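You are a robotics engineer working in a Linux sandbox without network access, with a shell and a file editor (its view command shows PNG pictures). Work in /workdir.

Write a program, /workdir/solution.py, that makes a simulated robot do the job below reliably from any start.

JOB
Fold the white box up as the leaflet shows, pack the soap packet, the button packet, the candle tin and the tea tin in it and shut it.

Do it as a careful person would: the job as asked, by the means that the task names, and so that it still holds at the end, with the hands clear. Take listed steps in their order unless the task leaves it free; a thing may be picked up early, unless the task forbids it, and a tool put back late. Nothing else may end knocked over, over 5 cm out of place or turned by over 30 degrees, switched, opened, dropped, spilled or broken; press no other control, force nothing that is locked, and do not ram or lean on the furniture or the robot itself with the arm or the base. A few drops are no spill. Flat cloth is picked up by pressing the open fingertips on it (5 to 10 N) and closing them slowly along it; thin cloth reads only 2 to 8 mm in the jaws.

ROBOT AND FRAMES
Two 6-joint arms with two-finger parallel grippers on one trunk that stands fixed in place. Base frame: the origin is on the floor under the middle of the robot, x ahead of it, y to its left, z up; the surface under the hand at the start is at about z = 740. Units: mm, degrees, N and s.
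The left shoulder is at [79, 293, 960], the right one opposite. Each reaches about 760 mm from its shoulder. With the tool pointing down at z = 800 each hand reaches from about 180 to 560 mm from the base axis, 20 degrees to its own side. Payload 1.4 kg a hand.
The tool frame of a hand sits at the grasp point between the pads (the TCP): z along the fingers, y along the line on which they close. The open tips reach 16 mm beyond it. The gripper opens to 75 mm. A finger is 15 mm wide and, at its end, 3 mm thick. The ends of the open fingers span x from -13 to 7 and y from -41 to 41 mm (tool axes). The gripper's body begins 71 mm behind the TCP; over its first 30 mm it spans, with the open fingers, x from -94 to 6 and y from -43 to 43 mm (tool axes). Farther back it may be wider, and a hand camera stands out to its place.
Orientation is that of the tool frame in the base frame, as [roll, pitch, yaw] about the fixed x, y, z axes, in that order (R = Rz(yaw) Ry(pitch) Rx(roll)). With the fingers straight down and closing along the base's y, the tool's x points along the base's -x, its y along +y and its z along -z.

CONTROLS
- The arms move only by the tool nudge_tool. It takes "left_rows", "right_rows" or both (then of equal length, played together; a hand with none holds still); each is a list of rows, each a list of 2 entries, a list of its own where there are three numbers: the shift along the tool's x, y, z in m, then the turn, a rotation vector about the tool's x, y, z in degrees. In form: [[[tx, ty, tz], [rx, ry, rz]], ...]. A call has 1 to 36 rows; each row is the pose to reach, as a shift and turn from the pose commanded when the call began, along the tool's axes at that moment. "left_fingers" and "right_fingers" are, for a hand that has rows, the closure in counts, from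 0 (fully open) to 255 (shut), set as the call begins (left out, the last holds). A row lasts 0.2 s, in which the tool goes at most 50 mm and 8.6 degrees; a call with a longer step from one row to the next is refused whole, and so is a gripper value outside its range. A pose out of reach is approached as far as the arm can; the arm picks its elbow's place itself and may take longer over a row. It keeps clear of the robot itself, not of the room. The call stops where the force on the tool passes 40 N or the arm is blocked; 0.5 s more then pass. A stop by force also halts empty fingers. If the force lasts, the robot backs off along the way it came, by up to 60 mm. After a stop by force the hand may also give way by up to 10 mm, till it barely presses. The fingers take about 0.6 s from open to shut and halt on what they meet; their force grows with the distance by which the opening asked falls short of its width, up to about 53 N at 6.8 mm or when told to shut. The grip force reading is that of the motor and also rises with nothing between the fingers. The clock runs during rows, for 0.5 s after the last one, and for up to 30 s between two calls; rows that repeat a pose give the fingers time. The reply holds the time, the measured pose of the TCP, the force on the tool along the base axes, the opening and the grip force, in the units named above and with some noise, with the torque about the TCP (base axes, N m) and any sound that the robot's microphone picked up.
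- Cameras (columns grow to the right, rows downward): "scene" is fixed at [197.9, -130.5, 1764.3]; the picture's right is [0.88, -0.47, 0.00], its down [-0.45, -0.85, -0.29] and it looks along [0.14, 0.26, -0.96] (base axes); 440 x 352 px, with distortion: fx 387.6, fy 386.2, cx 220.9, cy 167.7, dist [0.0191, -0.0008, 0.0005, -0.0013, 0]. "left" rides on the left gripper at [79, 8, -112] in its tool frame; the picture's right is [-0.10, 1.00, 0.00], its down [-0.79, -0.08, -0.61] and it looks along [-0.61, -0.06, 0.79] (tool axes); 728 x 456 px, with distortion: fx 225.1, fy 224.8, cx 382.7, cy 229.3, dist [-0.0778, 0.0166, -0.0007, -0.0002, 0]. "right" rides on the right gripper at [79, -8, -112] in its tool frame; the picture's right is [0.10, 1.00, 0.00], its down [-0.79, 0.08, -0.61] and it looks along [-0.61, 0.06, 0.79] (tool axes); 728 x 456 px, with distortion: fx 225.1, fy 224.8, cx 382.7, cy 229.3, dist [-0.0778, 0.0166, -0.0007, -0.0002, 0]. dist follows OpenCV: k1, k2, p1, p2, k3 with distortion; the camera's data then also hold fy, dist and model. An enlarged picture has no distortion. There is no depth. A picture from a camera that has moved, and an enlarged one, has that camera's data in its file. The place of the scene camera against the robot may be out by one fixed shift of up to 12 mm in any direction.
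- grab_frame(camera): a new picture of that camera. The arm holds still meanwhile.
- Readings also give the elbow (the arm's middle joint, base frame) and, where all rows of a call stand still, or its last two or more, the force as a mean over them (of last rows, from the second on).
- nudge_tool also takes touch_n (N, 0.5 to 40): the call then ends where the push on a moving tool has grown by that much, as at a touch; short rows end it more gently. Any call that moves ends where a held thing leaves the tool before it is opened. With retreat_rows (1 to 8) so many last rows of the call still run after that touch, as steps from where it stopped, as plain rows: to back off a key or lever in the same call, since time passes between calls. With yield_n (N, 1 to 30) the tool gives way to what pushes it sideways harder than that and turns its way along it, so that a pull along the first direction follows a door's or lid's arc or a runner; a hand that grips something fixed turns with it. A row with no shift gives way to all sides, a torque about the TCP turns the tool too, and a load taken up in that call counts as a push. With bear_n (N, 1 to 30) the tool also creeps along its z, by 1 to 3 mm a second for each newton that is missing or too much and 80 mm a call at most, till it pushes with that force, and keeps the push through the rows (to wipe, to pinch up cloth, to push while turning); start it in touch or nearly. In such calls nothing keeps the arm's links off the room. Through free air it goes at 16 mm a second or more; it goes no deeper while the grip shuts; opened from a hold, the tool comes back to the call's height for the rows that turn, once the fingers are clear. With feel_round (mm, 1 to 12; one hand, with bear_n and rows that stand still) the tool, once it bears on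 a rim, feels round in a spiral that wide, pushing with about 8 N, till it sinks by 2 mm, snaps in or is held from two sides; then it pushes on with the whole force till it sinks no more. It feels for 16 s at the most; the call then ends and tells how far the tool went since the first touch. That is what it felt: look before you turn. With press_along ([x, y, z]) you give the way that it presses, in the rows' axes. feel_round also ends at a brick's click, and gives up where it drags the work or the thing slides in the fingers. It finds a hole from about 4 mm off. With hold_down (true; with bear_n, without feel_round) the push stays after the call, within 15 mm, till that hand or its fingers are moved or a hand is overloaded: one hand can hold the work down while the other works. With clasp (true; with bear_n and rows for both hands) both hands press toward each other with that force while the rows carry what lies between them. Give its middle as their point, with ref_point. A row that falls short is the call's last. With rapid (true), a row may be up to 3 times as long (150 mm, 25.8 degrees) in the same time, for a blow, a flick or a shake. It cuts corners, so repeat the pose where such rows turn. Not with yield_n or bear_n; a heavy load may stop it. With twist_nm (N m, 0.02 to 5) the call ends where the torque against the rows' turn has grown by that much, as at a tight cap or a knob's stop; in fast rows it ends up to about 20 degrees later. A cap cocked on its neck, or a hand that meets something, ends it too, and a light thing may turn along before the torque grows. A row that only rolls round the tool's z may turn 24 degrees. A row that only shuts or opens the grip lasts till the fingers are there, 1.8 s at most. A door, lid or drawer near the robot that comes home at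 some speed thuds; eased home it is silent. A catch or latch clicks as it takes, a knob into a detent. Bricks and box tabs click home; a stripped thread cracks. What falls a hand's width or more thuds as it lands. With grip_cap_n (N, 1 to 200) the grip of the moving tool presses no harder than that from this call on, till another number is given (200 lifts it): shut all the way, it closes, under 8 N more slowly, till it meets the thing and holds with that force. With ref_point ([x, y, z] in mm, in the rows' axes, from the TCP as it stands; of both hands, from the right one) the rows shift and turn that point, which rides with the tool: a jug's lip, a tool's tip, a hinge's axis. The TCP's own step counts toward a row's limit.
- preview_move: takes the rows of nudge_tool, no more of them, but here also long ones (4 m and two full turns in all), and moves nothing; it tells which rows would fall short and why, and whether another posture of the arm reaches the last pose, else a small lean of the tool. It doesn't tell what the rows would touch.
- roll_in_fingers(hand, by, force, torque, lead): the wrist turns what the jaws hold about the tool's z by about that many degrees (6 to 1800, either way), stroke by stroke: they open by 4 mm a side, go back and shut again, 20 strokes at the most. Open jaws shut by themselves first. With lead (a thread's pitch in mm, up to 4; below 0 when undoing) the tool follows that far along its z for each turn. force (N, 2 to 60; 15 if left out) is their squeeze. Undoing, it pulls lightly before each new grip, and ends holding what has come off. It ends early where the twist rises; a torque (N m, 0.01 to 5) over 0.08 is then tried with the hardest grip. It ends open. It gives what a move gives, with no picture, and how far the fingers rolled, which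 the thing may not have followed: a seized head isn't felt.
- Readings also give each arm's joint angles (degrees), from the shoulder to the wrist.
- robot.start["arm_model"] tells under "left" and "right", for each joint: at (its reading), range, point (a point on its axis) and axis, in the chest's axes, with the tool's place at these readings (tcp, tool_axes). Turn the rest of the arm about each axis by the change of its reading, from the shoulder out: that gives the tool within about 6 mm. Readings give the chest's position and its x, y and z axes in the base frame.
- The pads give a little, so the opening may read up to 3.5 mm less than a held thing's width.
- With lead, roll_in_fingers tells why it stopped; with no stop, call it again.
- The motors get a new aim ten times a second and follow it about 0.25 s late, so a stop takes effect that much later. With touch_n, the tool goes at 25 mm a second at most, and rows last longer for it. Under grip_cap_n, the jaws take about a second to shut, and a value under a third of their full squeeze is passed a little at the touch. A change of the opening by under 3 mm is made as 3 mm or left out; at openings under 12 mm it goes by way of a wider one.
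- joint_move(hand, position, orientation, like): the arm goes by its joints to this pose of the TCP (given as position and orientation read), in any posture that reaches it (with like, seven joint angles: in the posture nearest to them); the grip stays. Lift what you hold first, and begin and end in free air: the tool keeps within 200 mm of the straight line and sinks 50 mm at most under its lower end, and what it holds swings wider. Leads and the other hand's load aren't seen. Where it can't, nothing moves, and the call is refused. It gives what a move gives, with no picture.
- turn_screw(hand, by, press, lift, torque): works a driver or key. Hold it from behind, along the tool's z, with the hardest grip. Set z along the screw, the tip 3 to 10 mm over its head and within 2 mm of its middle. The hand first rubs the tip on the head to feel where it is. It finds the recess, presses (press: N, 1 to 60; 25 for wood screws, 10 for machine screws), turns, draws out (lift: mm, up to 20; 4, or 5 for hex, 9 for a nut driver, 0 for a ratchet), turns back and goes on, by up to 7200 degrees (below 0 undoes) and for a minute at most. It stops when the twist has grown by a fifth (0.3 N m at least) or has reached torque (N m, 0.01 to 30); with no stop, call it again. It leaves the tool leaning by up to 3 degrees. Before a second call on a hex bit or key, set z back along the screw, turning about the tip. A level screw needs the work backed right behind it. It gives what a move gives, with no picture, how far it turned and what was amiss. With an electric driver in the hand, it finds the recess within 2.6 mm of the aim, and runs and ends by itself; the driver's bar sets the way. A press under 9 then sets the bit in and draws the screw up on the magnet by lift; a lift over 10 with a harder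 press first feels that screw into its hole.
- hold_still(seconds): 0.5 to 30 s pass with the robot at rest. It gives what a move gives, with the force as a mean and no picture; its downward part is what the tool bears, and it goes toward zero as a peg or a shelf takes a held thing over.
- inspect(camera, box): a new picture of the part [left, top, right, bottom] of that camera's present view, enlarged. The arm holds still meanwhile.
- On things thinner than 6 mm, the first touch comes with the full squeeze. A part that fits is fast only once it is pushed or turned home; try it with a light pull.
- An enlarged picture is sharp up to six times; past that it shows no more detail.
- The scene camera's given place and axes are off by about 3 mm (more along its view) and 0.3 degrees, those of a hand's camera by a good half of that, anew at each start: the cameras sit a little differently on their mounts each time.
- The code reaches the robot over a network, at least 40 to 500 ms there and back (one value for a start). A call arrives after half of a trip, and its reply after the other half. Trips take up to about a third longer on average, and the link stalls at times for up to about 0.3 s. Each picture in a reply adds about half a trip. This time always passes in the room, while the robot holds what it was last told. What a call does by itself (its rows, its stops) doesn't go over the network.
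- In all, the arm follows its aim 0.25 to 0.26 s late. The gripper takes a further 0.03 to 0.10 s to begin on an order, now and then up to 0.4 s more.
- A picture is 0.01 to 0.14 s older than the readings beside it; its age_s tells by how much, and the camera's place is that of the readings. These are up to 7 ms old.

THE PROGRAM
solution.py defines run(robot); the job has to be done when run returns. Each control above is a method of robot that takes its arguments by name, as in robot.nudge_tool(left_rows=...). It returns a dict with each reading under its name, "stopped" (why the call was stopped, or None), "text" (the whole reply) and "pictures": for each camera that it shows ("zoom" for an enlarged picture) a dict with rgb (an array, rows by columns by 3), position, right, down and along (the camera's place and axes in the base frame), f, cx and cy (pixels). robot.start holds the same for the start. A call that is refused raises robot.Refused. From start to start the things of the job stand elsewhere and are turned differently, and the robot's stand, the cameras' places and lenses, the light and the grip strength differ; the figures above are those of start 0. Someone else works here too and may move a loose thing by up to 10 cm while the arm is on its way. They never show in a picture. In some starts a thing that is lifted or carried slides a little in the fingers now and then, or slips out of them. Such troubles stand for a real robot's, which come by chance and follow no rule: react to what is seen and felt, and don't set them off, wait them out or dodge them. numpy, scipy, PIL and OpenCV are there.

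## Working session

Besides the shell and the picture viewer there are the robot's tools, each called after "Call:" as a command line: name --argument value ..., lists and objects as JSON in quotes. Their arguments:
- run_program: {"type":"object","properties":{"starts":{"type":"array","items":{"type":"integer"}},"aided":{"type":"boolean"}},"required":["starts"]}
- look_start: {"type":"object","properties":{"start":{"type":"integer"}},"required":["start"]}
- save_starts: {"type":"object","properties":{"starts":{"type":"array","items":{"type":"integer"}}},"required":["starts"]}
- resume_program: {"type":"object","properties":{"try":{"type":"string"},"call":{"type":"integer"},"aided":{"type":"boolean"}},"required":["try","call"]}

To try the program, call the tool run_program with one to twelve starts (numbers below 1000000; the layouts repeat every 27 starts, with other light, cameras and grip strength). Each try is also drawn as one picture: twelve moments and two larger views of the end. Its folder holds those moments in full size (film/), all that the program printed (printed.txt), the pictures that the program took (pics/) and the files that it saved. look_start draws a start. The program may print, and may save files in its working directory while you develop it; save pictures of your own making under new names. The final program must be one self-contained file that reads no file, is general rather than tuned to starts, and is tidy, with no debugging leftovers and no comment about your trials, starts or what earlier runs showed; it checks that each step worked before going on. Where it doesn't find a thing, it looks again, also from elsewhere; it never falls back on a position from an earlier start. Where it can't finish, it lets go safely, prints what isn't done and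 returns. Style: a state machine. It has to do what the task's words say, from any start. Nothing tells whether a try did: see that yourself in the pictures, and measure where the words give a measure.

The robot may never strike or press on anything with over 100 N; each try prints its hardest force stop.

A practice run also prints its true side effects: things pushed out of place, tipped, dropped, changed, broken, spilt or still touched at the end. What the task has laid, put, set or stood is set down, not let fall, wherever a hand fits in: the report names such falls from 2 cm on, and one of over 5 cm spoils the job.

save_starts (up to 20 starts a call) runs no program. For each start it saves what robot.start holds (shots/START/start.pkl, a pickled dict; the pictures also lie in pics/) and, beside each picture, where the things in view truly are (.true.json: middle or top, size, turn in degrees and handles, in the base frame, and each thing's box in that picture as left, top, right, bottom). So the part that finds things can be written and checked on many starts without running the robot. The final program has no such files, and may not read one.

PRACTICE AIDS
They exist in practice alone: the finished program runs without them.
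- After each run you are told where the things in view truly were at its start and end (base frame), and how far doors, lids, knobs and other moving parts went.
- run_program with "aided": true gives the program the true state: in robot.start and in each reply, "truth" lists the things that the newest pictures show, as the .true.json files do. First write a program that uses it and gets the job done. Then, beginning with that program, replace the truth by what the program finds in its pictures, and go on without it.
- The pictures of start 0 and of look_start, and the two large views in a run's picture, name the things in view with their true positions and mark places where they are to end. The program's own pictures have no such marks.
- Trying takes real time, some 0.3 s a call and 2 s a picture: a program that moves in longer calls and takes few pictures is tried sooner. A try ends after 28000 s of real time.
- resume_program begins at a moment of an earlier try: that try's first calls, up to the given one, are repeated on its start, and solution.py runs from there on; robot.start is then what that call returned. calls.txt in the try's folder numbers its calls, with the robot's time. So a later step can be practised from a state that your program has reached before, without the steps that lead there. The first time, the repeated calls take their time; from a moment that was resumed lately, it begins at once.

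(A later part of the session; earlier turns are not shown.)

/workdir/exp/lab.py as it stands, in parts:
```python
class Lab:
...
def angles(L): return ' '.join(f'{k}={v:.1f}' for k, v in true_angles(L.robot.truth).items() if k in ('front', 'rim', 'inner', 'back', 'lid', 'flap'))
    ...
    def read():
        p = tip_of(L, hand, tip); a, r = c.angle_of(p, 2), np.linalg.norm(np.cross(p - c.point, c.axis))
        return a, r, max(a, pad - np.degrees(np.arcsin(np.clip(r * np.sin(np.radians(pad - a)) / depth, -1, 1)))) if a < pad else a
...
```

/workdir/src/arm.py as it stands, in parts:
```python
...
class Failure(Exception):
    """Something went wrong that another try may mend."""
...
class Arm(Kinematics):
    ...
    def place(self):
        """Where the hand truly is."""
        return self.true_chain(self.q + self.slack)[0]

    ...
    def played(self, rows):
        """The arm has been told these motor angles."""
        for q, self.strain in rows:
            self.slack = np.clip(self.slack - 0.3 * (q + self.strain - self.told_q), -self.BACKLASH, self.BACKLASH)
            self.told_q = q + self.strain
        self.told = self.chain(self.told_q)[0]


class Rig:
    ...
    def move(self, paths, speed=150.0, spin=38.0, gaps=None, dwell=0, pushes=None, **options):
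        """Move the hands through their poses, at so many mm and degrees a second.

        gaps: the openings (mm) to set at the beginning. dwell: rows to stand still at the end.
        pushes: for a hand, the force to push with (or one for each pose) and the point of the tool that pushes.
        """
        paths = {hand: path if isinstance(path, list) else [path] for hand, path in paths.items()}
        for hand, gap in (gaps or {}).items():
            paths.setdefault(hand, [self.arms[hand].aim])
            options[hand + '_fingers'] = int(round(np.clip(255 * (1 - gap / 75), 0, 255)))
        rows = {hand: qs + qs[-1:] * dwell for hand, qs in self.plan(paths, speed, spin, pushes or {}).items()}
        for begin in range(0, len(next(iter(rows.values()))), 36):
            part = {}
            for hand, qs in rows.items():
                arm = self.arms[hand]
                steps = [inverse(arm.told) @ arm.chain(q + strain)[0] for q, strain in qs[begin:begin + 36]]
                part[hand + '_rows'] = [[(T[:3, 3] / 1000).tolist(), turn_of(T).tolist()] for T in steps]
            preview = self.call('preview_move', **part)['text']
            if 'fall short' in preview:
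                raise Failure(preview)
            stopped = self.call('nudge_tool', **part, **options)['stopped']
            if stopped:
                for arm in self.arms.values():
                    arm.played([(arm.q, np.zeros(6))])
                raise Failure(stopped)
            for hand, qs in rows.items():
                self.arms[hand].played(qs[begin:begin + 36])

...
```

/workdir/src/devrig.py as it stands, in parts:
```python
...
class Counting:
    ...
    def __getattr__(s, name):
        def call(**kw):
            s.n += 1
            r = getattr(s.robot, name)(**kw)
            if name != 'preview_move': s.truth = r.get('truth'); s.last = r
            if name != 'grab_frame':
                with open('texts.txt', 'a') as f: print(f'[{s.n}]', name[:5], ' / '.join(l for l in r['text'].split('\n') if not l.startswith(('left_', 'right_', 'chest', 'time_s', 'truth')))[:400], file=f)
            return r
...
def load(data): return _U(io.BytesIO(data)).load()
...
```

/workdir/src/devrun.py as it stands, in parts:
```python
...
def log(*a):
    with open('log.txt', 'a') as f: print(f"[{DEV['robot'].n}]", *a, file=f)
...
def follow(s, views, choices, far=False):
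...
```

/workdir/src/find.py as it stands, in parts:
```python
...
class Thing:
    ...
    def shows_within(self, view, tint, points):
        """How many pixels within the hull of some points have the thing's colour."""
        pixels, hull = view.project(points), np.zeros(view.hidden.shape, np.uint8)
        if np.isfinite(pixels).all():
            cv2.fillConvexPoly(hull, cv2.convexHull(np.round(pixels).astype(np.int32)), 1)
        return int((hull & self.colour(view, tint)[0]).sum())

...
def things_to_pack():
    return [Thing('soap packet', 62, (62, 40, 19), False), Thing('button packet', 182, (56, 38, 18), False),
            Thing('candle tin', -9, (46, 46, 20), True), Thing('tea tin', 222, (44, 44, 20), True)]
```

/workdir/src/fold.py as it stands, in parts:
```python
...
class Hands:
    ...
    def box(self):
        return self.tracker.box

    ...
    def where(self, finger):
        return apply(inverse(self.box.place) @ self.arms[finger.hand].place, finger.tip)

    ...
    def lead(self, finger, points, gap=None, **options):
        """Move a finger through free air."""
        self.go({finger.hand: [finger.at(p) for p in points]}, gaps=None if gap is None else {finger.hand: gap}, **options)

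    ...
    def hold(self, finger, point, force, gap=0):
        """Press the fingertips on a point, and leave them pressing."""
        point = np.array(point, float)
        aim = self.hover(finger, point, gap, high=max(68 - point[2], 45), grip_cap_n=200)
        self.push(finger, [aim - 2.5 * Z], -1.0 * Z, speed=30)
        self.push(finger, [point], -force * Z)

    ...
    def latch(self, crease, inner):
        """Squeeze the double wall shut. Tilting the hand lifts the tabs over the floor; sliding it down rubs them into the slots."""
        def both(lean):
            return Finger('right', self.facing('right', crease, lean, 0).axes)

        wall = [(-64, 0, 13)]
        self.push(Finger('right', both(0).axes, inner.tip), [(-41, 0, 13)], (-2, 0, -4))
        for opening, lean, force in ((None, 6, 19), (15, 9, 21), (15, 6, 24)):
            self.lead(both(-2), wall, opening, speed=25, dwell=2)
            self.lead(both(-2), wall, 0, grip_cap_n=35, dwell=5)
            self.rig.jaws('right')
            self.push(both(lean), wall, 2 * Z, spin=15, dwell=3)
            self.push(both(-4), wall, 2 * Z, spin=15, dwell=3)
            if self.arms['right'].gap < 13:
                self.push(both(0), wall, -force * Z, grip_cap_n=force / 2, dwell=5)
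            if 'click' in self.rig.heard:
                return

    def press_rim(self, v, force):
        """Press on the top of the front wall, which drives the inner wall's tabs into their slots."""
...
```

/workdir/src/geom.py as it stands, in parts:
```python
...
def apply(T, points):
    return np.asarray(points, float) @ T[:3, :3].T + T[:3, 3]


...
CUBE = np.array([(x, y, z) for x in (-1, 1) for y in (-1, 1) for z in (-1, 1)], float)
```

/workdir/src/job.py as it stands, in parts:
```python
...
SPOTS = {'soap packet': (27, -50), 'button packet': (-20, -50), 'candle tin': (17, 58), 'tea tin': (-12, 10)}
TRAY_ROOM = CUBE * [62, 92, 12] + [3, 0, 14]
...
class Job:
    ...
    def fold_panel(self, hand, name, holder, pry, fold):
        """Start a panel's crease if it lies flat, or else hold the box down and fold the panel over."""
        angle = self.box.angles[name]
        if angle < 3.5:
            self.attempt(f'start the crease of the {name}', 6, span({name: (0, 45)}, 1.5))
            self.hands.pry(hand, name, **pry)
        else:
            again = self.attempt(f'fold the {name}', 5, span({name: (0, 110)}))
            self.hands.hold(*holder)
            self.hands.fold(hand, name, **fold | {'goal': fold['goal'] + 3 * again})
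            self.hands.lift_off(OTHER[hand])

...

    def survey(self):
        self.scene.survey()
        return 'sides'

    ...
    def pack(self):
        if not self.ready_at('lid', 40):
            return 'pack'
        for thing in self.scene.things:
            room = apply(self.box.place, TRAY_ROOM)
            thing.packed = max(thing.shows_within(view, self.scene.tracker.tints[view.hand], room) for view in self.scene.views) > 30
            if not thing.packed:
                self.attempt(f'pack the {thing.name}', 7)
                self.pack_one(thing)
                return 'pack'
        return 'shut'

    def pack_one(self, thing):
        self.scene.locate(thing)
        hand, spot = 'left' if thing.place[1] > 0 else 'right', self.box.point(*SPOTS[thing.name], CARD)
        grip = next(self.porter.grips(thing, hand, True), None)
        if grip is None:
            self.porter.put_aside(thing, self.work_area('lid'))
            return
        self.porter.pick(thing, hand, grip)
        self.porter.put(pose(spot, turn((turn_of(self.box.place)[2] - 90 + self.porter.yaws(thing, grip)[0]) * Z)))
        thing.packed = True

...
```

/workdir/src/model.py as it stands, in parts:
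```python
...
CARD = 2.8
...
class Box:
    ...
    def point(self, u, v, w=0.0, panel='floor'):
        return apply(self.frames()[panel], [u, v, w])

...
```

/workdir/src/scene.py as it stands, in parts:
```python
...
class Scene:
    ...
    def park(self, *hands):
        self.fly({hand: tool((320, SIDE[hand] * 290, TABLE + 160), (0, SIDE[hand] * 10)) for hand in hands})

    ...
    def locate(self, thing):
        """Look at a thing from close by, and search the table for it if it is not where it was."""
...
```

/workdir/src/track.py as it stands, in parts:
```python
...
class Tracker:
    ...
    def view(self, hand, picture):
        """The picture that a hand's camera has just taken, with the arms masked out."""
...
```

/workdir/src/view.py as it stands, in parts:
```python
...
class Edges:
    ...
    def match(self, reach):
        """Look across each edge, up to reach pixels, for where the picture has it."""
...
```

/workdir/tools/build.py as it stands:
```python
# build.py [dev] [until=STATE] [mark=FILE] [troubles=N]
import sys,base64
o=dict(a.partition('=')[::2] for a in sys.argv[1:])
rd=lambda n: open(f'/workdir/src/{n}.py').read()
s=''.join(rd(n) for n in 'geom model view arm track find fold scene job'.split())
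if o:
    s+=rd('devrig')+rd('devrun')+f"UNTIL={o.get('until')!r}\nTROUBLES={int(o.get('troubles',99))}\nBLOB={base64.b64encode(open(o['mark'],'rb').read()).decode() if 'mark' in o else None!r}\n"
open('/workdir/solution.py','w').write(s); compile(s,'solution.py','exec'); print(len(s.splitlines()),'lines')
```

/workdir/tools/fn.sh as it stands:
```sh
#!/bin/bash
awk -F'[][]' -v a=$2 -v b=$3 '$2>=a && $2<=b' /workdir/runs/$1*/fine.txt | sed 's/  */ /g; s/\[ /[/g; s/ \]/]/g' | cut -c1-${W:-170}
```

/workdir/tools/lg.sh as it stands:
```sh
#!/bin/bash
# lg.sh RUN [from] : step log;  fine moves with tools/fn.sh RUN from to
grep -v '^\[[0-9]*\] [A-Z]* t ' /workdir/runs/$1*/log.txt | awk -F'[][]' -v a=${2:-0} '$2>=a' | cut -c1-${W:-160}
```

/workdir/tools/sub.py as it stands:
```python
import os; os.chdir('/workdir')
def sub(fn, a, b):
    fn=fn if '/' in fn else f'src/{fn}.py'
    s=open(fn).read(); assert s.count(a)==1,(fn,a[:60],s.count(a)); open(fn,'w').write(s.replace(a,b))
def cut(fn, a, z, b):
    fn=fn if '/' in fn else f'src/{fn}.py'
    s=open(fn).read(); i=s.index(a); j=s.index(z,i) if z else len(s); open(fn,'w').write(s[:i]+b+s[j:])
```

```bash
cd /workdir; cat > /tmp/e4.py <<'EOF'
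exec(open('tools/sub.py').read())
sub('arm', """            stopped = self.call('nudge_tool', **part, **options)['stopped']
            if stopped:
                for arm in self.arms.values():
                    arm.played([(arm.q, np.zeros(6))])
                raise Failure(stopped)
""", """            reply = self.call('nudge_tool', **part, **options)
            if reply['stopped'] or 'out of reach' in reply['text']:
                for arm in self.arms.values():
                    arm.played([(arm.q, np.zeros(6))])
                raise Failure(reply['stopped'] or 'a hand fell short of its goal')
""")
sub('job', "            self.hands.hold(*holder)\n", "            self.scene.park(hand)\n            self.hands.hold(*holder)\n")
sub('devrig', "            if name != 'grab_frame':\n", "            if 'short' in r['text'] or r.get('stopped'):\n")
EOF
python3 /tmp/e4.py
python3 tools/dry.py 18:150 20:230 2>&1 | tail -8; python3 tools/build.py dev
```

```text
18:150 E0 82.0 764s 3 [1, 1, 1, 1]
     ears/fold_front_ear/round_ear hands 18
     ears/fold_front_ear hands 18
     shut/shut hands 3
20:230 E0 167.0 761s 3 [1, 1, 1, 1]
     ears/fold_front_ear/round_ear hands 18
     shut/shut hands 3
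2098 lines
```

Call:
run_program --starts '[45,46,47,52,55,66]' --aided true

```text
start 45: the program ran to its end; ended at 1184 s after 1163 calls; force stops 0; side effects: none; picture: runs/072_start45/film.png
truly, at the start (base frame, mm): white box middle [328.0, -56.0, 741.0], turned -87.0 degrees; soap packet middle [395.0, 312.0, 749.0], turned 117.0 degrees; white box inside top [330.0, -56.0, 743.0], turned -87.0 degrees; button packet middle [270.0, -318.0, 749.0], turned 110.0 degrees; candle tin middle [224.0, 164.0, 750.0], turned -71.0 degrees; tea tin middle [352.0, -272.0, 750.0], turned 58.0 degrees; white box left front ear middle [227.0, 59.0, 741.0], turned to -0.0 degrees (shut 90.0, open 0.0); white box left side middle [321.0, 64.0, 741.0], turned to 0.0 degrees (shut 90.0, open 0.0); white box front wall middle [235.0, -61.0, 741.0], turned to -0.0 degrees (shut 90.0, open 0.0); white box wall top middle [208.0, -62.0, 741.0], turned to -0.0 degrees (shut 90.0, open 0.0); white box inner wall middle [182.0, -64.0, 741.0], turned to -0.0 degrees (shut 90.0, open 0.0); white box left back ear middle [413.0, 69.0, 741.0], turned to 0.0 degrees (shut 90.0, open 0.0); white box back wall middle [421.0, -51.0, 741.0], turned to -0.0 degrees (shut 90.0, open 0.0); white box right front ear middle [240.0, -181.0, 741.0], turned to -0.0 degrees (shut 90.0, open 0.0); white box right side middle [335.0, -176.0, 741.0], turned to 0.0 degrees (shut 90.0, open 0.0); white box left lid wing middle [505.0, 64.0, 741.0], turned to 0.0 degrees (shut 90.0, open 0.0)
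truly, at the end (base frame, mm): white box wall top middle [324.0, -126.0, 789.0], turned to 85.3 degrees (shut 90.0, open 0.0); white box front wall middle [324.0, -129.0, 765.0], turned to 89.4 degrees (shut 90.0, open 0.0); white box inner wall middle [324.0, -122.0, 766.0], turned to 93.8 degrees (shut 90.0, open 0.0); white box lid flap middle [324.0, -117.0, 770.0], turned to 87.2 degrees (shut 90.0, open 0.0); white box left front ear middle [257.0, -124.0, 765.0], turned to 89.6 degrees (shut 90.0, open 0.0); white box lid middle [326.0, -52.0, 789.0], turned to 92.3 degrees (shut 90.0, open 0.0); white box right side middle [422.0, -61.0, 765.0], turned to 89.3 degrees (shut 90.0, open 0.0); white box left lid wing middle [234.0, -54.0, 771.0], turned to 92.5 degrees (shut 90.0, open 0.0); white box left side middle [229.0, -58.0, 765.0], turned to 89.1 degrees (shut 90.0, open 0.0); white box back wall middle [327.0, 11.0, 765.0], turned to 87.3 degrees (shut 90.0, open 0.0); white box left back ear middle [256.0, 8.0, 765.0], turned to 89.4 degrees (shut 90.0, open 0.0); orange t-shirt middle [381.0, -581.0, 766.0], its own corners (two of the hem, then the upper outer ends) [[401.0, -581.0, 741.0], [345.0, -543.0, 741.0], [310.0, -519.0, 745.0], [472.0, -619.0, 741.0]], the middle of its top edge [332.0, -477.0, 741.0], 24% lying open
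truly, parts that move: white box left front ear turns from 90 (shut) to 0 (open) degrees: -0 at the start, -3.9 to 146.3 on the way, 89.6 at the end; white box left side turns from 90 (shut) to 0 (open) degrees: 0 at the start, 0 to 136.4 on the way, 89.1 at the end; white box front wall turns from 90 (shut) to 0 (open) degrees: -0 at the start, -0 to 94.3 on the way, 89.4 at the end; white box wall top turns from 90 (shut) to 0 (open) degrees: -0 at the start, -0 to 97.5 on the way, 85.3 at the end; white box inner wall turns from 90 (shut) to 0 (open) degrees: -0 at the start, -0 to 113.1 on the way, 93.8 at the end; white box left back ear turns from 90 (shut) to 0 (open) degrees: 0 at the start, -3.9 to 158.8 on the way, 89.4 at the end; white box back wall turns from 90 (shut) to 0 (open) degrees: -0 at the start, -0.7 to 90.5 on the way, 87.3 at the end; white box right front ear turns from 90 (shut) to 0 (open) degrees: -0 at the start, -1.7 to 144.5 on the way, 89.6 at the end
The box is folded, packed and shut.

start 46: the program ran to its end; ended at 1069 s after 1142 calls; force stops 0; side effects: none; picture: runs/072_start46/film.png
truly, at the start (base frame, mm): white box middle [395.0, 145.0, 741.0], turned -74.0 degrees; soap packet middle [430.0, 430.0, 749.0], turned 178.0 degrees; white box inside top [397.0, 145.0, 743.0], turned -74.0 degrees; button packet middle [519.0, -52.0, 749.0], turned -47.0 degrees; candle tin middle [307.0, 334.0, 750.0], turned -110.0 degrees; tea tin middle [292.0, -70.0, 750.0], turned -144.0 degrees; white box right front ear middle [336.0, 3.0, 741.0], turned to -0.0 degrees (shut 90.0, open 0.0); white box left front ear middle [271.0, 235.0, 741.0], turned to -0.0 degrees (shut 90.0, open 0.0);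 white box inner wall middle [254.0, 105.0, 741.0], turned to -0.0 degrees (shut 90.0, open 0.0); white box left side middle [363.0, 260.0, 741.0], turned to 0.0 degrees (shut 90.0, open 0.0); white box wall top middle [280.0, 112.0, 741.0], turned to -0.0 degrees (shut 90.0, open 0.0); white box front wall middle [306.0, 120.0, 741.0], turned to -0.0 degrees (shut 90.0, open 0.0); white box right side middle [427.0, 29.0, 741.0], turned to 0.0 degrees (shut 90.0, open 0.0); white box left back ear middle [451.0, 285.0, 741.0], turned to 0.0 degrees (shut 90.0, open 0.0); white box right back ear middle [516.0, 54.0, 741.0], turned to 0.0 degrees (shut 90.0, open 0.0); white box back wall middle [484.0, 169.0, 741.0], turned to -0.0 degrees (shut 90.0, open 0.0)
truly, at the end (base frame, mm): white box middle [326.0, -62.0, 741.0], turned -1.0 degrees; white box inside top [326.0, -60.0, 743.0], turned -1.0 degrees; white box wall top middle [325.0, -128.0, 789.0], turned to 87.9 degrees (shut 90.0, open 0.0); white box front wall middle [325.0, -131.0, 765.0], turned to 89.4 degrees (shut 90.0, open 0.0); white box inner wall middle [325.0, -124.0, 766.0], turned to 91.2 degrees (shut 90.0, open 0.0); white box lid flap middle [325.0, -120.0, 769.0], turned to 86.9 degrees (shut 90.0, open 0.0); white box left front ear middle [257.0, -126.0, 765.0], turned to 89.6 degrees (shut 90.0, open 0.0); orange t-shirt middle [481.0, -431.0, 766.0], its own corners (two of the hem, then the upper outer ends) [[501.0, -431.0, 741.0], [445.0, -393.0, 741.0], [410.0, -369.0, 745.0], [572.0, -469.0, 741.0]], the middle of its top edge [432.0, -327.0, 741.0], 24% lying open; white box lid middle [326.0, -55.0, 789.0], turned to 92.6 degrees (shut 90.0, open 0.0); white box right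 side middle [422.0, -64.0, 765.0], turned to 90.1 degrees (shut 90.0, open 0.0); white box left lid wing middle [235.0, -56.0, 771.0], turned to 91.9 degrees (shut 90.0, open 0.0); white box left side middle [229.0, -60.0, 765.0], turned to 89.2 degrees (shut 90.0, open 0.0); white box back wall middle [327.0, 8.0, 765.0], turned to 87.3 degrees (shut 90.0, open 0.0); white box left back ear middle [257.0, 6.0, 765.0], turned to 89.4 degrees (shut 90.0, open 0.0)
truly, parts that move: white box right front ear turns from 90 (shut) to 0 (open) degrees: -0 at the start, -1.8 to 145.4 on the way, 89.6 at the end; white box left front ear turns from 90 (shut) to 0 (open) degrees: -0 at the start, -1.9 to 144 on the way, 89.6 at the end; white box inner wall turns from 90 (shut) to 0 (open) degrees: -0 at the start, -0 to 108.7 on the way, 91.2 at the end; white box left side turns from 90 (shut) to 0 (open) degrees: 0 at the start, 0 to 135.3 on the way, 89.2 at the end; white box wall top turns from 90 (shut) to 0 (open) degrees: -0 at the start, -0 to 97.4 on the way, 87.9 at the end; white box front wall turns from 90 (shut) to 0 (open) degrees: -0 at the start, -0 to 96 on the way, 89.4 at the end; white box right side turns from 90 (shut) to 0 (open) degrees: 0 at the start, 0 to 135.2 on the way, 90.1 at the end; white box left back ear turns from 90 (shut) to 0 (open) degrees: 0 at the start, -1.9 to 159.4 on the way, 89.4 at the end
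The box is folded, packed and shut.

start 47: the program ran to its end; ended at 1177 s after 1156 calls; force stops 0; side effects: none; picture: runs/072_start47/film.png
truly, at the start (base frame, mm): white box middle [367.0, -48.0, 741.0], turned -92.0 degrees; soap packet middle [405.0, 237.0, 749.0], turned 151.0 degrees; white box inside top [369.0, -48.0, 743.0], turned -92.0 degrees; button packet middle [279.0, -283.0, 749.0], turned 14.0 degrees; candle tin middle [323.0, 162.0, 750.0], turned -76.0 degrees; tea tin middle [466.0, -270.0, 750.0], turned -94.0 degrees; white box left front ear middle [277.0, 75.0, 741.0], turned to -0.0 degrees (shut 90.0, open 0.0); white box right side middle [363.0, -168.0, 741.0], turned to 0.0 degrees (shut 90.0, open 0.0); white box left side middle [372.0, 72.0, 741.0], turned to 0.0 degrees (shut 90.0, open 0.0); white box right front ear middle [268.0, -165.0, 741.0], turned to -0.0 degrees (shut 90.0, open 0.0); white box right back ear middle [455.0, -171.0, 741.0], turned to 0.0 degrees (shut 90.0, open 0.0); white box front wall middle [275.0, -45.0, 741.0], turned to -0.0 degrees (shut 90.0, open 0.0); white box left back ear middle [464.0, 68.0, 741.0], turned to 0.0 degrees (shut 90.0, open 0.0); white box wall top middle [248.0, -44.0, 741.0], turned to -0.0 degrees (shut 90.0, open 0.0); white box inner wall middle [221.0, -43.0, 741.0], turned to -0.0 degrees (shut 90.0, open 0.0); white box back wall middle [460.0, -52.0, 741.0], turned to -0.0 degrees (shut 90.0, open 0.0)
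truly, at the end (base frame, mm): white box inside top [324.0, -61.0, 743.0], turned -1.0 degrees; white box wall top middle [323.0, -128.0, 789.0], turned to 87.1 degrees (shut 90.0, open 0.0); white box front wall middle [323.0, -132.0, 765.0], turned to 89.4 degrees (shut 90.0, open 0.0); white box inner wall middle [323.0, -125.0, 766.0], turned to 92.0 degrees (shut 90.0, open 0.0); white box lid flap middle [323.0, -120.0, 770.0], turned to 87.0 degrees (shut 90.0, open 0.0); white box left front ear middle [255.0, -127.0, 765.0], turned to 89.6 degrees (shut 90.0, open 0.0); white box lid middle [324.0, -55.0, 789.0], turned to 92.6 degrees (shut 90.0, open 0.0); white box left lid wing middle [232.0, -57.0, 771.0], turned to 91.3 degrees (shut 90.0, open 0.0); white box left side middle [227.0, -61.0, 765.0], turned to 89.2 degrees (shut 90.0, open 0.0); white box right side middle [420.0, -64.0, 765.0], turned to 89.7 degrees (shut 90.0, open 0.0); white box back wall middle [325.0, 8.0, 765.0], turned to 87.3 degrees (shut 90.0, open 0.0); white box left back ear middle [254.0, 5.0, 765.0], turned to 89.4 degrees (shut 90.0, open 0.0); orange t-shirt middle [431.0, -581.0, 766.0], its own corners (two of the hem, then the upper outer ends) [[451.0, -581.0, 741.0], [395.0, -543.0, 741.0], [360.0, -519.0, 745.0], [522.0, -619.0, 741.0]], the middle of its top edge [382.0, -477.0, 741.0], 24% lying open
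truly, parts that move: white box left front ear turns from 90 (shut) to 0 (open) degrees: -0 at the start, -1.5 to 146.1 on the way, 89.6 at the end; white box right side turns from 90 (shut) to 0 (open) degrees: 0 at the start, 0 to 132 on the way, 89.7 at the end; white box left side turns from 90 (shut) to 0 (open) degrees: 0 at the start, 0 to 135 on the way, 89.2 at the end; white box right front ear turns from 90 (shut) to 0 (open) degrees: -0 at the start, -0 to 143.2 on the way, 89.6 at the end; white box right back ear turns from 90 (shut) to 0 (open) degrees: 0 at the start, 0 to 162 on the way, 89.4 at the end; white box front wall turns from 90 (shut) to 0 (open) degrees: -0 at the start, -0 to 94.6 on the way, 89.4 at the end; white box left back ear turns from 90 (shut) to 0 (open) degrees: 0 at the start, -1.5 to 160.2 on the way, 89.4 at the end; white box wall top turns from 90 (shut) to 0 (open) degrees: -0 at the start, -0 to 97.5 on the way, 87.1 at the end
The box is folded, packed and shut.

start 52: the program ran to its end; ended at 1382 s after 1134 calls; force stops 0; side effects: none; picture: runs/072_start52/film.png
truly, at the start (base frame, mm): white box middle [382.0, 12.0, 741.0], turned -98.0 degrees; soap packet middle [343.0, 347.0, 749.0], turned 131.0 degrees; white box inside top [384.0, 12.0, 743.0], turned -98.0 degrees; button packet middle [319.0, -234.0, 749.0], turned -5.0 degrees; candle tin middle [355.0, 251.0, 750.0], turned -164.0 degrees; tea tin middle [476.0, -272.0, 750.0], turned -108.0 degrees; white box left side middle [398.0, 131.0, 741.0], turned to 0.0 degrees (shut 90.0, open 0.0); white box left front ear middle [304.0, 143.0, 741.0], turned to -0.0 degrees (shut 90.0, open 0.0); white box left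 back ear middle [489.0, 119.0, 741.0], turned to 0.0 degrees (shut 90.0, open 0.0); white box front wall middle [290.0, 24.0, 741.0], turned to -0.0 degrees (shut 90.0, open 0.0); white box wall top middle [263.0, 28.0, 741.0], turned to -0.0 degrees (shut 90.0, open 0.0); white box right front ear middle [272.0, -95.0, 741.0], turned to -0.0 degrees (shut 90.0, open 0.0); white box inner wall middle [237.0, 31.0, 741.0], turned to -0.0 degrees (shut 90.0, open 0.0); white box back wall middle [474.0, 0.0, 741.0], turned to -0.0 degrees (shut 90.0, open 0.0); white box right side middle [366.0, -107.0, 741.0], turned to 0.0 degrees (shut 90.0, open 0.0); white box left lid wing middle [578.0, 96.0, 741.0], turned to 0.0 degrees (shut 90.0, open 0.0)
truly, at the end (base frame, mm): white box middle [321.0, -60.0, 741.0], turned -1.0 degrees; white box inside top [321.0, -59.0, 743.0], turned -1.0 degrees; white box wall top middle [320.0, -126.0, 789.0], turned to 90.2 degrees (shut 90.0, open 0.0); white box front wall middle [320.0, -130.0, 765.0], turned to 89.4 degrees (shut 90.0, open 0.0); white box inner wall middle [320.0, -123.0, 765.0], turned to 88.9 degrees (shut 90.0, open 0.0); white box lid flap middle [320.0, -118.0, 769.0], turned to 86.9 degrees (shut 90.0, open 0.0); white box left front ear middle [252.0, -125.0, 765.0], turned to 89.6 degrees (shut 90.0, open 0.0); white box lid middle [321.0, -53.0, 789.0], turned to 92.6 degrees (shut 90.0, open 0.0); white box left lid wing middle [229.0, -55.0, 771.0], turned to 91.9 degrees (shut 90.0, open 0.0); white box left side middle [224.0, -59.0, 765.0], turned to 89.2 degrees (shut 90.0, open 0.0); white box right side middle [417.0, -62.0, 765.0], turned to 89.6 degrees (shut 90.0, open 0.0); white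 box back wall middle [322.0, 10.0, 765.0], turned to 87.3 degrees (shut 90.0, open 0.0); orange t-shirt middle [481.0, -531.0, 766.0], its own corners (two of the hem, then the upper outer ends) [[501.0, -531.0, 741.0], [445.0, -493.0, 741.0], [410.0, -469.0, 745.0], [572.0, -569.0, 741.0]], the middle of its top edge [432.0, -427.0, 741.0], 24% lying open; white box left back ear middle [251.0, 7.0, 765.0], turned to 89.4 degrees (shut 90.0, open 0.0)
truly, parts that move: white box left side turns from 90 (shut) to 0 (open) degrees: 0 at the start, 0 to 134.4 on the way, 89.2 at the end; white box left front ear turns from 90 (shut) to 0 (open) degrees: -0 at the start, -0.4 to 143.9 on the way, 89.6 at the end; white box left back ear turns from 90 (shut) to 0 (open) degrees: 0 at the start, -0.4 to 158.8 on the way, 89.4 at the end; white box front wall turns from 90 (shut) to 0 (open) degrees: -0 at the start, -0 to 95.7 on the way, 89.4 at the end; white box wall top turns from 90 (shut) to 0 (open) degrees: -0 at the start, -0 to 97.6 on the way, 90.2 at the end; white box right front ear turns from 90 (shut) to 0 (open) degrees: -0 at the start, -3.4 to 144 on the way, 89.6 at the end; white box inner wall turns from 90 (shut) to 0 (open) degrees: -0 at the start, -0 to 108.5 on the way, 88.9 at the end; white box back wall turns from 90 (shut) to 0 (open) degrees: -0 at the start, -0.8 to 90.6 on the way, 87.3 at the end
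The box is folded, packed and shut.

start 55: the program ran to its end; ended at 1235 s after 1295 calls; force stops 1, the hardest at 40 N; side effects: none; picture: runs/072_start55/film.png
truly, at the start (base frame, mm): white box middle [459.0, -25.0, 741.0], turned 140.0 degrees; soap packet middle [450.0, 264.0, 749.0], turned -66.0 degrees; white box inside top [458.0, -26.0, 743.0], turned 140.0 degrees; button packet middle [474.0, -300.0, 749.0], turned -106.0 degrees; candle tin middle [302.0, 283.0, 750.0], turned 88.0 degrees; tea tin middle [233.0, -318.0, 750.0], turned -123.0 degrees; white box right side middle [367.0, 52.0, 741.0], turned to 0.0 degrees (shut 90.0, open 0.0); white box lid middle [344.0, -163.0, 741.0], turned to -0.0 degrees (shut 90.0, open 0.0); white box right front ear middle [428.0, 125.0, 741.0], turned to -0.0 degrees (shut 90.0, open 0.0); white box lid flap middle [290.0, -227.0, 741.0], turned to 0.0 degrees (shut 90.0, open 0.0); white box left lid wing middle [426.0, -236.0, 741.0], turned to 0.0 degrees (shut 90.0, open 0.0); white box right back ear middle [308.0, -19.0, 741.0], turned to 0.0 degrees (shut 90.0, open 0.0); white box back wall middle [400.0, -96.0, 741.0], turned to -0.0 degrees (shut 90.0, open 0.0); white box right lid wing middle [258.0, -95.0, 741.0], turned to 0.0 degrees (shut 90.0, open 0.0); white box left back ear middle [492.0, -173.0, 741.0], turned to 0.0 degrees (shut 90.0, open 0.0); white box front wall middle [519.0, 46.0, 741.0], turned to -0.0 degrees (shut 90.0, open 0.0)
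truly, at the end (base frame, mm): white box middle [328.0, -60.0, 741.0], turned -1.0 degrees; white box inside top [328.0, -58.0, 743.0], turned -1.0 degrees; white box wall top middle [326.0, -126.0, 789.0], turned to 85.2 degrees (shut 90.0, open 0.0); white box front wall middle [326.0, -129.0, 765.0], turned to 89.4 degrees (shut 90.0, open 0.0); white box inner wall middle [326.0, -122.0, 766.0], turned to 93.9 degrees (shut 90.0, open 0.0); white box lid flap middle [326.0, -118.0, 770.0], turned to 87.1 degrees (shut 90.0, open 0.0); white box left front ear middle [259.0, -124.0, 765.0], turned to 89.6 degrees (shut 90.0, open 0.0); white box lid middle [328.0, -53.0, 789.0], turned to 92.4 degrees (shut 90.0, open 0.0); white box left lid wing middle [237.0, -54.0, 771.0], turned to 94.6 degrees (shut 90.0, open 0.0); white box left side middle [231.0, -58.0, 765.0], turned to 89.1 degrees (shut 90.0, open 0.0); white box right side middle [424.0, -62.0, 765.0], turned to 89.8 degrees (shut 90.0, open 0.0); white box back wall middle [329.0, 10.0, 765.0], turned to 87.3 degrees (shut 90.0, open 0.0); white box left back ear middle [259.0, 8.0, 765.0], turned to 89.4 degrees (shut 90.0, open 0.0); orange t-shirt middle [431.0, -581.0, 766.0], its own corners (two of the hem, then the upper outer ends) [[451.0, -581.0, 741.0], [395.0, -543.0, 741.0], [360.0, -519.0, 745.0], [522.0, -619.0, 741.0]], the middle of its top edge [382.0, -477.0, 741.0], 24% lying open
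truly, parts that move: white box right side turns from 90 (shut) to 0 (open) degrees: 0 at the start, 0 to 135.1 on the way, 89.8 at the end; white box lid turns from 90 (shut) to 0 (open) degrees: -0 at the start, -0.9 to 92.4 on the way, 92.4 at the end; white box right front ear turns from 90 (shut) to 0 (open) degrees: -0 at the start, -1.7 to 134.3 on the way, 89.6 at the end; white box lid flap turns from 90 (shut) to 0 (open) degrees: 0 at the start, 0 to 104.4 on the way, 87.1 at the end; white box left lid wing turns from 90 (shut) to 0 (open) degrees: 0 at the start, 0 to 160.9 on the way, 94.6 at the end; white box right back ear turns from 90 (shut) to 0 (open) degrees: 0 at the start, -1.7 to 161.6 on the way, 89.4 at the end; white box back wall turns from 90 (shut) to 0 (open) degrees: -0 at the start, -0.7 to 90.6 on the way, 87.3 at the end; white box right lid wing turns from 90 (shut) to 0 (open) degrees: 0 at the start, 0 to 158.4 on the way, 93.2 at the end
Trouble while trying to fold the front wall and roll the inner wall in: stopped in row 2 (right hand): the force on the tool passed its limit at 40 N (the readings are from after the stop); the commanded pose is now the measured one
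Trouble while trying to pack the things: stopped in row 9 (left hand): the held thing left the tool; the commanded pose is now the measured one
The box is folded, packed and shut.

start 66: the program ran to its end; ended at 1117 s after 1216 calls; force stops 0; side effects: none; picture: runs/072_start66/film.png
truly, at the start (base frame, mm): white box middle [409.0, 58.0, 741.0], turned -81.0 degrees; soap packet middle [463.0, 287.0, 749.0], turned 23.0 degrees; white box inside top [410.0, 58.0, 743.0], turned -81.0 degrees; button packet middle [571.0, -102.0, 749.0], turned -170.0 degrees; candle tin middle [335.0, 251.0, 750.0], turned -169.0 degrees; tea tin middle [451.0, -159.0, 750.0], turned 64.0 degrees; white box right front ear middle [334.0, -76.0, 741.0], turned to -0.0 degrees (shut 90.0, open 0.0); white box right side middle [428.0, -61.0, 741.0], turned to 0.0 degrees (shut 90.0, open 0.0); white box wall top middle [290.0, 39.0, 741.0], turned to -0.0 degrees (shut 90.0, open 0.0); white box front wall middle [317.0, 43.0, 741.0], turned to -0.0 degrees (shut 90.0, open 0.0); white box inner wall middle [264.0, 35.0, 741.0], turned to -0.0 degrees (shut 90.0, open 0.0); white box left front ear middle [296.0, 161.0, 741.0], turned to -0.0 degrees (shut 90.0, open 0.0); white box left side middle [390.0, 176.0, 741.0], turned to 0.0 degrees (shut 90.0, open 0.0); white box right back ear middle [519.0, -46.0, 741.0], turned to 0.0 degrees (shut 90.0, open 0.0); white box left back ear middle [481.0, 191.0, 741.0], turned to 0.0 degrees (shut 90.0, open 0.0); white box back wall middle [500.0, 73.0, 741.0], turned to -0.0 degrees (shut 90.0, open 0.0)
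truly, at the end (base frame, mm): white box middle [331.0, -58.0, 741.0], turned 0.0 degrees; white box inside top [331.0, -56.0, 743.0], turned 0.0 degrees; white box wall top middle [330.0, -124.0, 789.0], turned to 85.6 degrees (shut 90.0, open 0.0); white box front wall middle [330.0, -127.0, 765.0], turned to 89.4 degrees (shut 90.0, open 0.0); white box inner wall middle [330.0, -120.0, 766.0], turned to 93.5 degrees (shut 90.0, open 0.0); white box lid flap middle [331.0, -115.0, 770.0], turned to 87.0 degrees (shut 90.0, open 0.0); white box left front ear middle [263.0, -123.0, 765.0], turned to 89.6 degrees (shut 90.0, open 0.0); white box lid middle [331.0, -51.0, 789.0], turned to 92.5 degrees (shut 90.0, open 0.0); orange t-shirt middle [481.0, -481.0, 766.0], its own corners (two of the hem, then the upper outer ends) [[501.0, -481.0, 741.0], [445.0, -443.0, 741.0], [410.0, -419.0, 745.0], [572.0, -519.0, 741.0]], the middle of its top edge [432.0, -377.0, 741.0], 24% lying open; white box left lid wing middle [240.0, -53.0, 771.0], turned to 93.5 degrees (shut 90.0, open 0.0); white box right side middle [428.0, -59.0, 765.0], turned to 89.3 degrees (shut 90.0, open 0.0); white box left side middle [234.0, -57.0, 765.0], turned to 89.2 degrees (shut 90.0, open 0.0); white box back wall middle [332.0, 12.0, 765.0], turned to 87.3 degrees (shut 90.0, open 0.0); white box left back ear middle [261.0, 9.0, 765.0], turned to 89.4 degrees (shut 90.0, open 0.0)
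truly, parts that move: white box right front ear turns from 90 (shut) to 0 (open) degrees: -0 at the start, -1.9 to 143.1 on the way, 89.6 at the end; white box right side turns from 90 (shut) to 0 (open) degrees: 0 at the start, 0 to 135.3 on the way, 89.3 at the end; white box wall top turns from 90 (shut) to 0 (open) degrees: -0 at the start, -0 to 97.6 on the way, 85.6 at the end; white box front wall turns from 90 (shut) to 0 (open) degrees: -0 at the start, -0 to 94.8 on the way, 89.4 at the end; white box inner wall turns from 90 (shut) to 0 (open) degrees: -0 at the start, -0 to 109.7 on the way, 93.5 at the end; white box left front ear turns from 90 (shut) to 0 (open) degrees: -0 at the start, -0.7 to 148.7 on the way, 89.6 at the end; white box left side turns from 90 (shut) to 0 (open) degrees: 0 at the start, 0 to 134.5 on the way, 89.2 at the end; white box right back ear turns from 90 (shut) to 0 (open) degrees: 0 at the start, -1.9 to 161.2 on the way, 89.4 at the end
Trouble while trying to pack the things: the button packet has moved
The box is folded, packed and shut.
```

```bash
cd /workdir; tools/lg.sh 072_start55 | grep -B3 -A4 "FAILURE" | cut -c1-170; n=$(grep FAILURE runs/072_start55/log.txt | head -1 | sed 's/\].*//; s/\[//'); tools/fn.sh 072_start55 $((n-16)) $((n+8)) | sed 's/ go ([^)]*)//'; n=$(grep FAILURE runs/072_start55/log.txt | tail -1 | sed 's/\].*//; s/\[//'); tools/fn.sh 072_start55 $((n-2)) $((n+18)); grep -c . runs/072_*/texts.txt; grep -h "![lr][0-9]" runs/072_*/fine.txt | grep -o "![lr][0-9]*" | sort | uniq -c
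```

```text
[561]   raise_front   (333,9,90) front=51 inner=2 LFE=79 LS=80 RFE=79 rim=30
[565]     look 0.83 (329,11,90) err(-4,2,-0) front=51/51 rim=30/30 inner=4/2
[602]   roll_inner_wall  FAILED stopped in row 2 (right hand): the force on the tool passed its limit at 40 N (the readings are from after the stop); the comman
[602] FAILURE stopped in row 2 (right hand): the force on the tool passed its limit at 40 N (the readings are from after the stop); the commanded pose is now th
[616]     look 0.75 (329,7,90) err(-3,2,-0) front=53/53 rim=53/53 inner=59/58 LFE=86/82 RFE=86/82
[661]   roll_inner_wall   (334,4,90) inner=100 rim=79
[665]     look 0.75 (330,6,90) err(-4,2,0) front=89/90 rim=90/79 inner=90/100 LFE=85/90
[669]     look 0.74 (331,6,90) err(-3,2,0) rim=93/79 inner=92/100 LFE=86/90
--
[1093]   locate candle tin  (328,-59,89) 
[1104]   pick candle tin left  (328,-59,89) 
[1108]   put  FAILED stopped in row 9 (left hand): the held thing left the tool; the commanded pose is now the measured one (328,-59,89) 
[1108] FAILURE stopped in row 9 (left hand): the held thing left the tool; the commanded pose is now the measured one
[1120]     look 0.78 (326,-56,89) err(-2,3,0) rim=91/85 inner=90/94 RW=98/93
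[1125]   locate candle tin  (328,-59,89) 
[1136]   pick candle tin left  (328,-59,89) 
[1150]   put   (328,-59,89) 
[587] inner=37 RFE=90 LFE=90 | r [-37.6 -0.8 21.8] F [-1.8 -0.1 -5.3] g45 
[589] inner=48 | r [-41.4 -0.9 15.2] F [-2.1 -0.1 -5.1] g45 
[591] inner=37 rim=96 | r [-56.8 -1.8 20.3] F [-1.1 -0.6 -3.1] g45 
[593] rim=87 inner=74 front=90 LS=89 RS=89 | r [-62.3 -1.7 19.6] F [-0.1 -0.3 -3.1] g18 
[596] rim=72 inner=100 front=89 | r [-65. -0.5 20.7] F [1.4 -0.1 -2.4] g12 
[598] rim=70 inner=104 front=91 RFE=91 | r [-65.1 -0.9 21.2] F [-0.5 -0.3 -1.6] g12 
[600] inner=106 | r [-65.7 0.3 9.4] F [0.1 0.2 -17.4] g12 
[602] inner=92 front=88 rim=74 RFE=90 | r [-64.3 0.9 1.6] F [0. 0. 0.] g21 
[1106] put (328, -59, 89) | l [403.5 34.7 36.1] F [0.1 -0.1 1.6] g45 
[1108] fly (328, -59, 89) | l [308.5 43.3 94.9] F [0. 0. 0.] g31 
[1122] fly (328, -59, 89) | r [-232.7 3.2 161.1] F [-0.1 0.1 -0.6] g45 
[1124] fly (328, -59, 89) | l [327. 28.6 125.] F [0.3 0.1 -0.9] g75 
2
```

View /workdir/runs/072_start55/film.png

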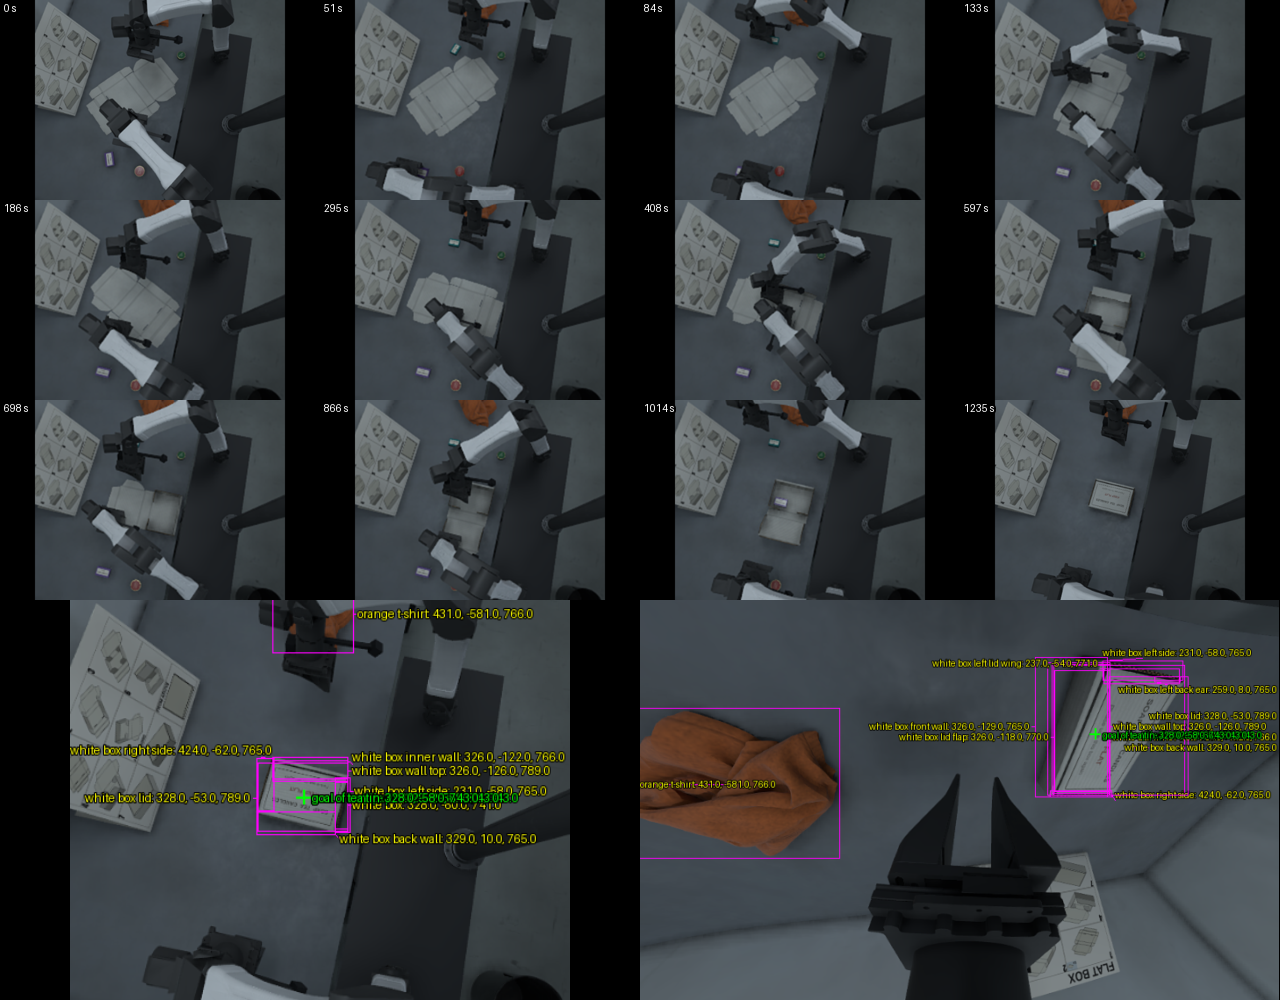

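```bash
cd /workdir; cat > /tmp/e5.py <<'EOF'
exec(open('tools/sub.py').read())
sub('fold', """            if 'click' in self.rig.heard:
                return
""", """            if 'click' in self.rig.heard:
                return
            self.lead(both(0), [self.where(both(0)) * [1, 0, 1] + Z])
""")
sub('job', """            room = apply(self.box.place, TRAY_ROOM)
            thing.packed = max(thing.shows_within(view, self.scene.tracker.tints[view.hand], room) for view in self.scene.views) > 30
""", """            thing.packed = max(self.scene.shown([thing], apply(self.box.place, TRAY_ROOM))) > 30
""")
sub('job', """    def pack_one(self, thing):
        self.scene.locate(thing)
        hand, spot = 'left' if thing.place[1] > 0 else 'right', self.box.point(*SPOTS[thing.name], CARD)
""", """    def free_spot(self, thing):
        \"\"\"The thing's own spot in the tray or, if another has got there, the spot that is least covered.\"\"\"
        def covered(spot):
            top = CUBE * [thing.size[1] / 2 + 4, thing.size[0] / 2, 0] + [*spot, 22]
            return min(self.scene.shown([other for other in self.scene.things if other is not thing], apply(self.box.place, top)))

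        spot = SPOTS[thing.name]
        if covered(spot) > 100:
            spot = min(product((-20, -5, 10, 25, 40), range(-50, 56, 15)), key=covered)
        return self.box.point(*spot, CARD)

    def pack_one(self, thing):
        spot = self.free_spot(thing)
        self.scene.locate(thing)
        hand = 'left' if thing.place[1] > 0 else 'right'
""")
sub('scene', """    def survey(self):
""", """    def shown(self, things, points):
        \"\"\"For each of the latest views, how many pixels within the hull of some points have the colour of one of these things.\"\"\"
        return [sum(thing.shows_within(view, self.tracker.tints[view.hand], points) for thing in things) for view in self.views]

    def survey(self):
""")
EOF
python3 /tmp/e5.py; cat > /tmp/t.py <<'EOF'
exec(open('/workdir/tools/dev.py').read())
import glob,re,time
for d in sorted(glob.glob('runs/072_*')+glob.glob('runs/069_*')):
    L=open(d+'/log.txt').read().split('\n'); out=[]; last=None
    for l in L:
        m=re.match(r'\[(\d+)\] +look',l)
        if m: last=m.group(1)
        m=re.match(r'\[(\d+)\] +pick (\w+ \w+) \w+  ',l)
        if m and last:
            s,views,ch,far,T=load(open(f'{d}/look_{last}_0.pkl','rb').read())
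            if s.box.angles['back']<20 and not any('back' in a for c in ch for a in c): continue
            s.follow(views,ch,far); things=things_to_pack(); th=[t for t in things if t.name==m.group(2)][0]
            def covered(spot):
                top = CUBE * [th.size[1] / 2 + 4, th.size[0] / 2, 0] + [*spot, 22]
                return [sum(o.shows_within(v,s.tints[v.hand],apply(s.box.place,top)) for o in things if o is not th) for v in views]
            t0=time.time(); out.append((th.name[:4],covered(SPOTS[th.name]),covered(SPOTS['soap packet']))); t0=time.time()-t0
    print(d[-11:],*[f'{n}{a}{b}' for n,a,b in out],round(t0,2))
EOF
python3 /tmp/t.py 2>&1 | sed 's/, /,/g'
```

```text
069_start42 soap[0,0][0,0] butt[0,0][260,348] cand[0,0][365,353] tea [0,0][326,321] 0.08
069_start43 soap[0,0][0,0] soap[0,0][0,0] soap[0,0][0,0] butt[0,5][295,427] cand[0,0][345,350] tea [0,0][320,311] 0.09
069_start49 soap[0,0][0,0] butt[0,8][312,410] butt[0,8][314,422] cand[0,0][351,344] tea [0,0][329,303] 0.08
069_start51 soap[0,0][0,0] butt[0,5][331,406] 0.08
069_start53 soap[0,0][0,0] butt[0,0][257,392] cand[0,0][373,358] tea [0,0][353,340] 0.09
069_start65 soap[0,0][0,0] butt[0,0][277,399] cand[0,0][370,399] tea [0,0][341,329] 0.08
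072_start45 soap[0,0][0,0] butt[0,0][308,431] cand[0,0][354,368] tea [0,0][349,335] 0.09
072_start46 soap[0,0][0,0] butt[0,0][331,397] cand[0,0][387,333] tea [0,0][352,349] 0.09
072_start47 soap[0,0][0,0] butt[0,8][324,404] cand[0,0][372,331] tea [0,0][348,297] 0.08
072_start52 soap[0,0][0,0] butt[0,0][261,393] cand[0,0][370,370] tea [0,0][328,324] 0.09
072_start55 soap[0,0][0,0] butt[0,0][267,334] cand[0,0][404,313] cand[0,0][396,329] cand[0,0][386,333] tea [0,0][364,306] 0.09
072_start66 soap[0,0][0,0] butt[0,0][334,321] cand[0,0][375,338] tea [0,0][344,319] 0.1
```

```bash
cd /workdir; sed -i 's/if covered(spot) > 100:/if covered(spot) > 20:/' src/job.py; python3 tools/dry.py 3:200 2>&1 | tail -4; python3 tools/build.py; python3 -m pyflakes solution.py 2>&1 | head; grep -n "open(\|pickle\|truth\|DEV\|start[0-9]" solution.py | head; awk 'length>140' solution.py | wc -l; sed -n 1,45p solution.py; grep -n "#" solution.py | cut -c1-150 | awk -F'#' '{print $2}' | grep -v "^ ---" | head -50
```

```text
     ears/fold_front_ear/round_ear hands 18
     ears/fold_front_ear hands 18
     pack/pack_one/put/fly left room 3
     shut/shut hands 3
1981 lines
python3.13: No module named pyflakes
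1
from collections import Counter
from itertools import product

import numpy as np
import cv2
from scipy.optimize import least_squares
from scipy.spatial.transform import Rotation

HANDS = ('left', 'right')
OTHER = {'left': 'right', 'right': 'left'}
SIDE = {'left': 1.0, 'right': -1.0}
TABLE = 740.0
X, Y, Z = np.eye(3)
DOWN = np.diag([-1.0, 1.0, -1.0])       # fingers straight down, closing along y


# ---------------------------------------------------------------- geometry

def unit(v):
    v = np.asarray(v, float)
    return v / np.linalg.norm(v)


def turn(vector):
    """Rotation matrix of a rotation vector in degrees."""
    return cv2.Rodrigues(np.radians(np.asarray(vector, float)))[0]


def turn_of(R):
    """Rotation vector in degrees of a rotation matrix."""
    return np.degrees(Rotation.from_matrix(R[:3, :3]).as_rotvec())


def pose(p, R=np.eye(3)):
    T = np.eye(4)
    T[:3, :3], T[:3, 3] = R, p
    return T


def inverse(T):
    return pose(-T[:3, :3].T @ T[:3, 3], T[:3, :3].T)


def apply(T, points):
    return np.asarray(points, float) @ T[:3, :3].T + T[:3, 3]
 fingers straight down, closing along y
 Box frame: origin under the middle of the floor, u toward the lid, v to the left, w up.
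 between the fingers' ends
 the least x, as it is read, at which the fingers keep clear of the robot's body
 N m for a degree
 degrees between the motors' readings and the links
 how the arm's base stands against its model
 where each link lies in its backlash
 degrees of the command that only serve to push
 degrees of backlash, anew in every picture
 tints: the table's colour in each camera
 creases that are locked in place
 on the lid's root: holds the back wall upright and does not slide the tray
 Wide open, the fingers leave the ear room to swing back between them.
 The ears are caught under the inner wall. They slip back when it is eased and the front wall leans out.
 The flap's end slides down the pad into the tray while the other finger comes down on the lid. Then the pad lets it go.
 place over the table, lean and yaw of the left hand, in which it looks at the flat blank to learn its arm's errors
 distance, outward lean, share of edges that must fit
 what the creases may have done since the last look
 of the fingers before they grip, and of their ends over the thing's foot
 the hand that holds a thing, the thing, and the hand's pose in the thing's frame
 The searches that find the shape of the front wall and its inner wall, be they loose or latched; and that of the lid.
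 For each place that the box is worked on: where the hands come low there (u from and to, v to both sides),
 and how the box is folded when it leaves.
```

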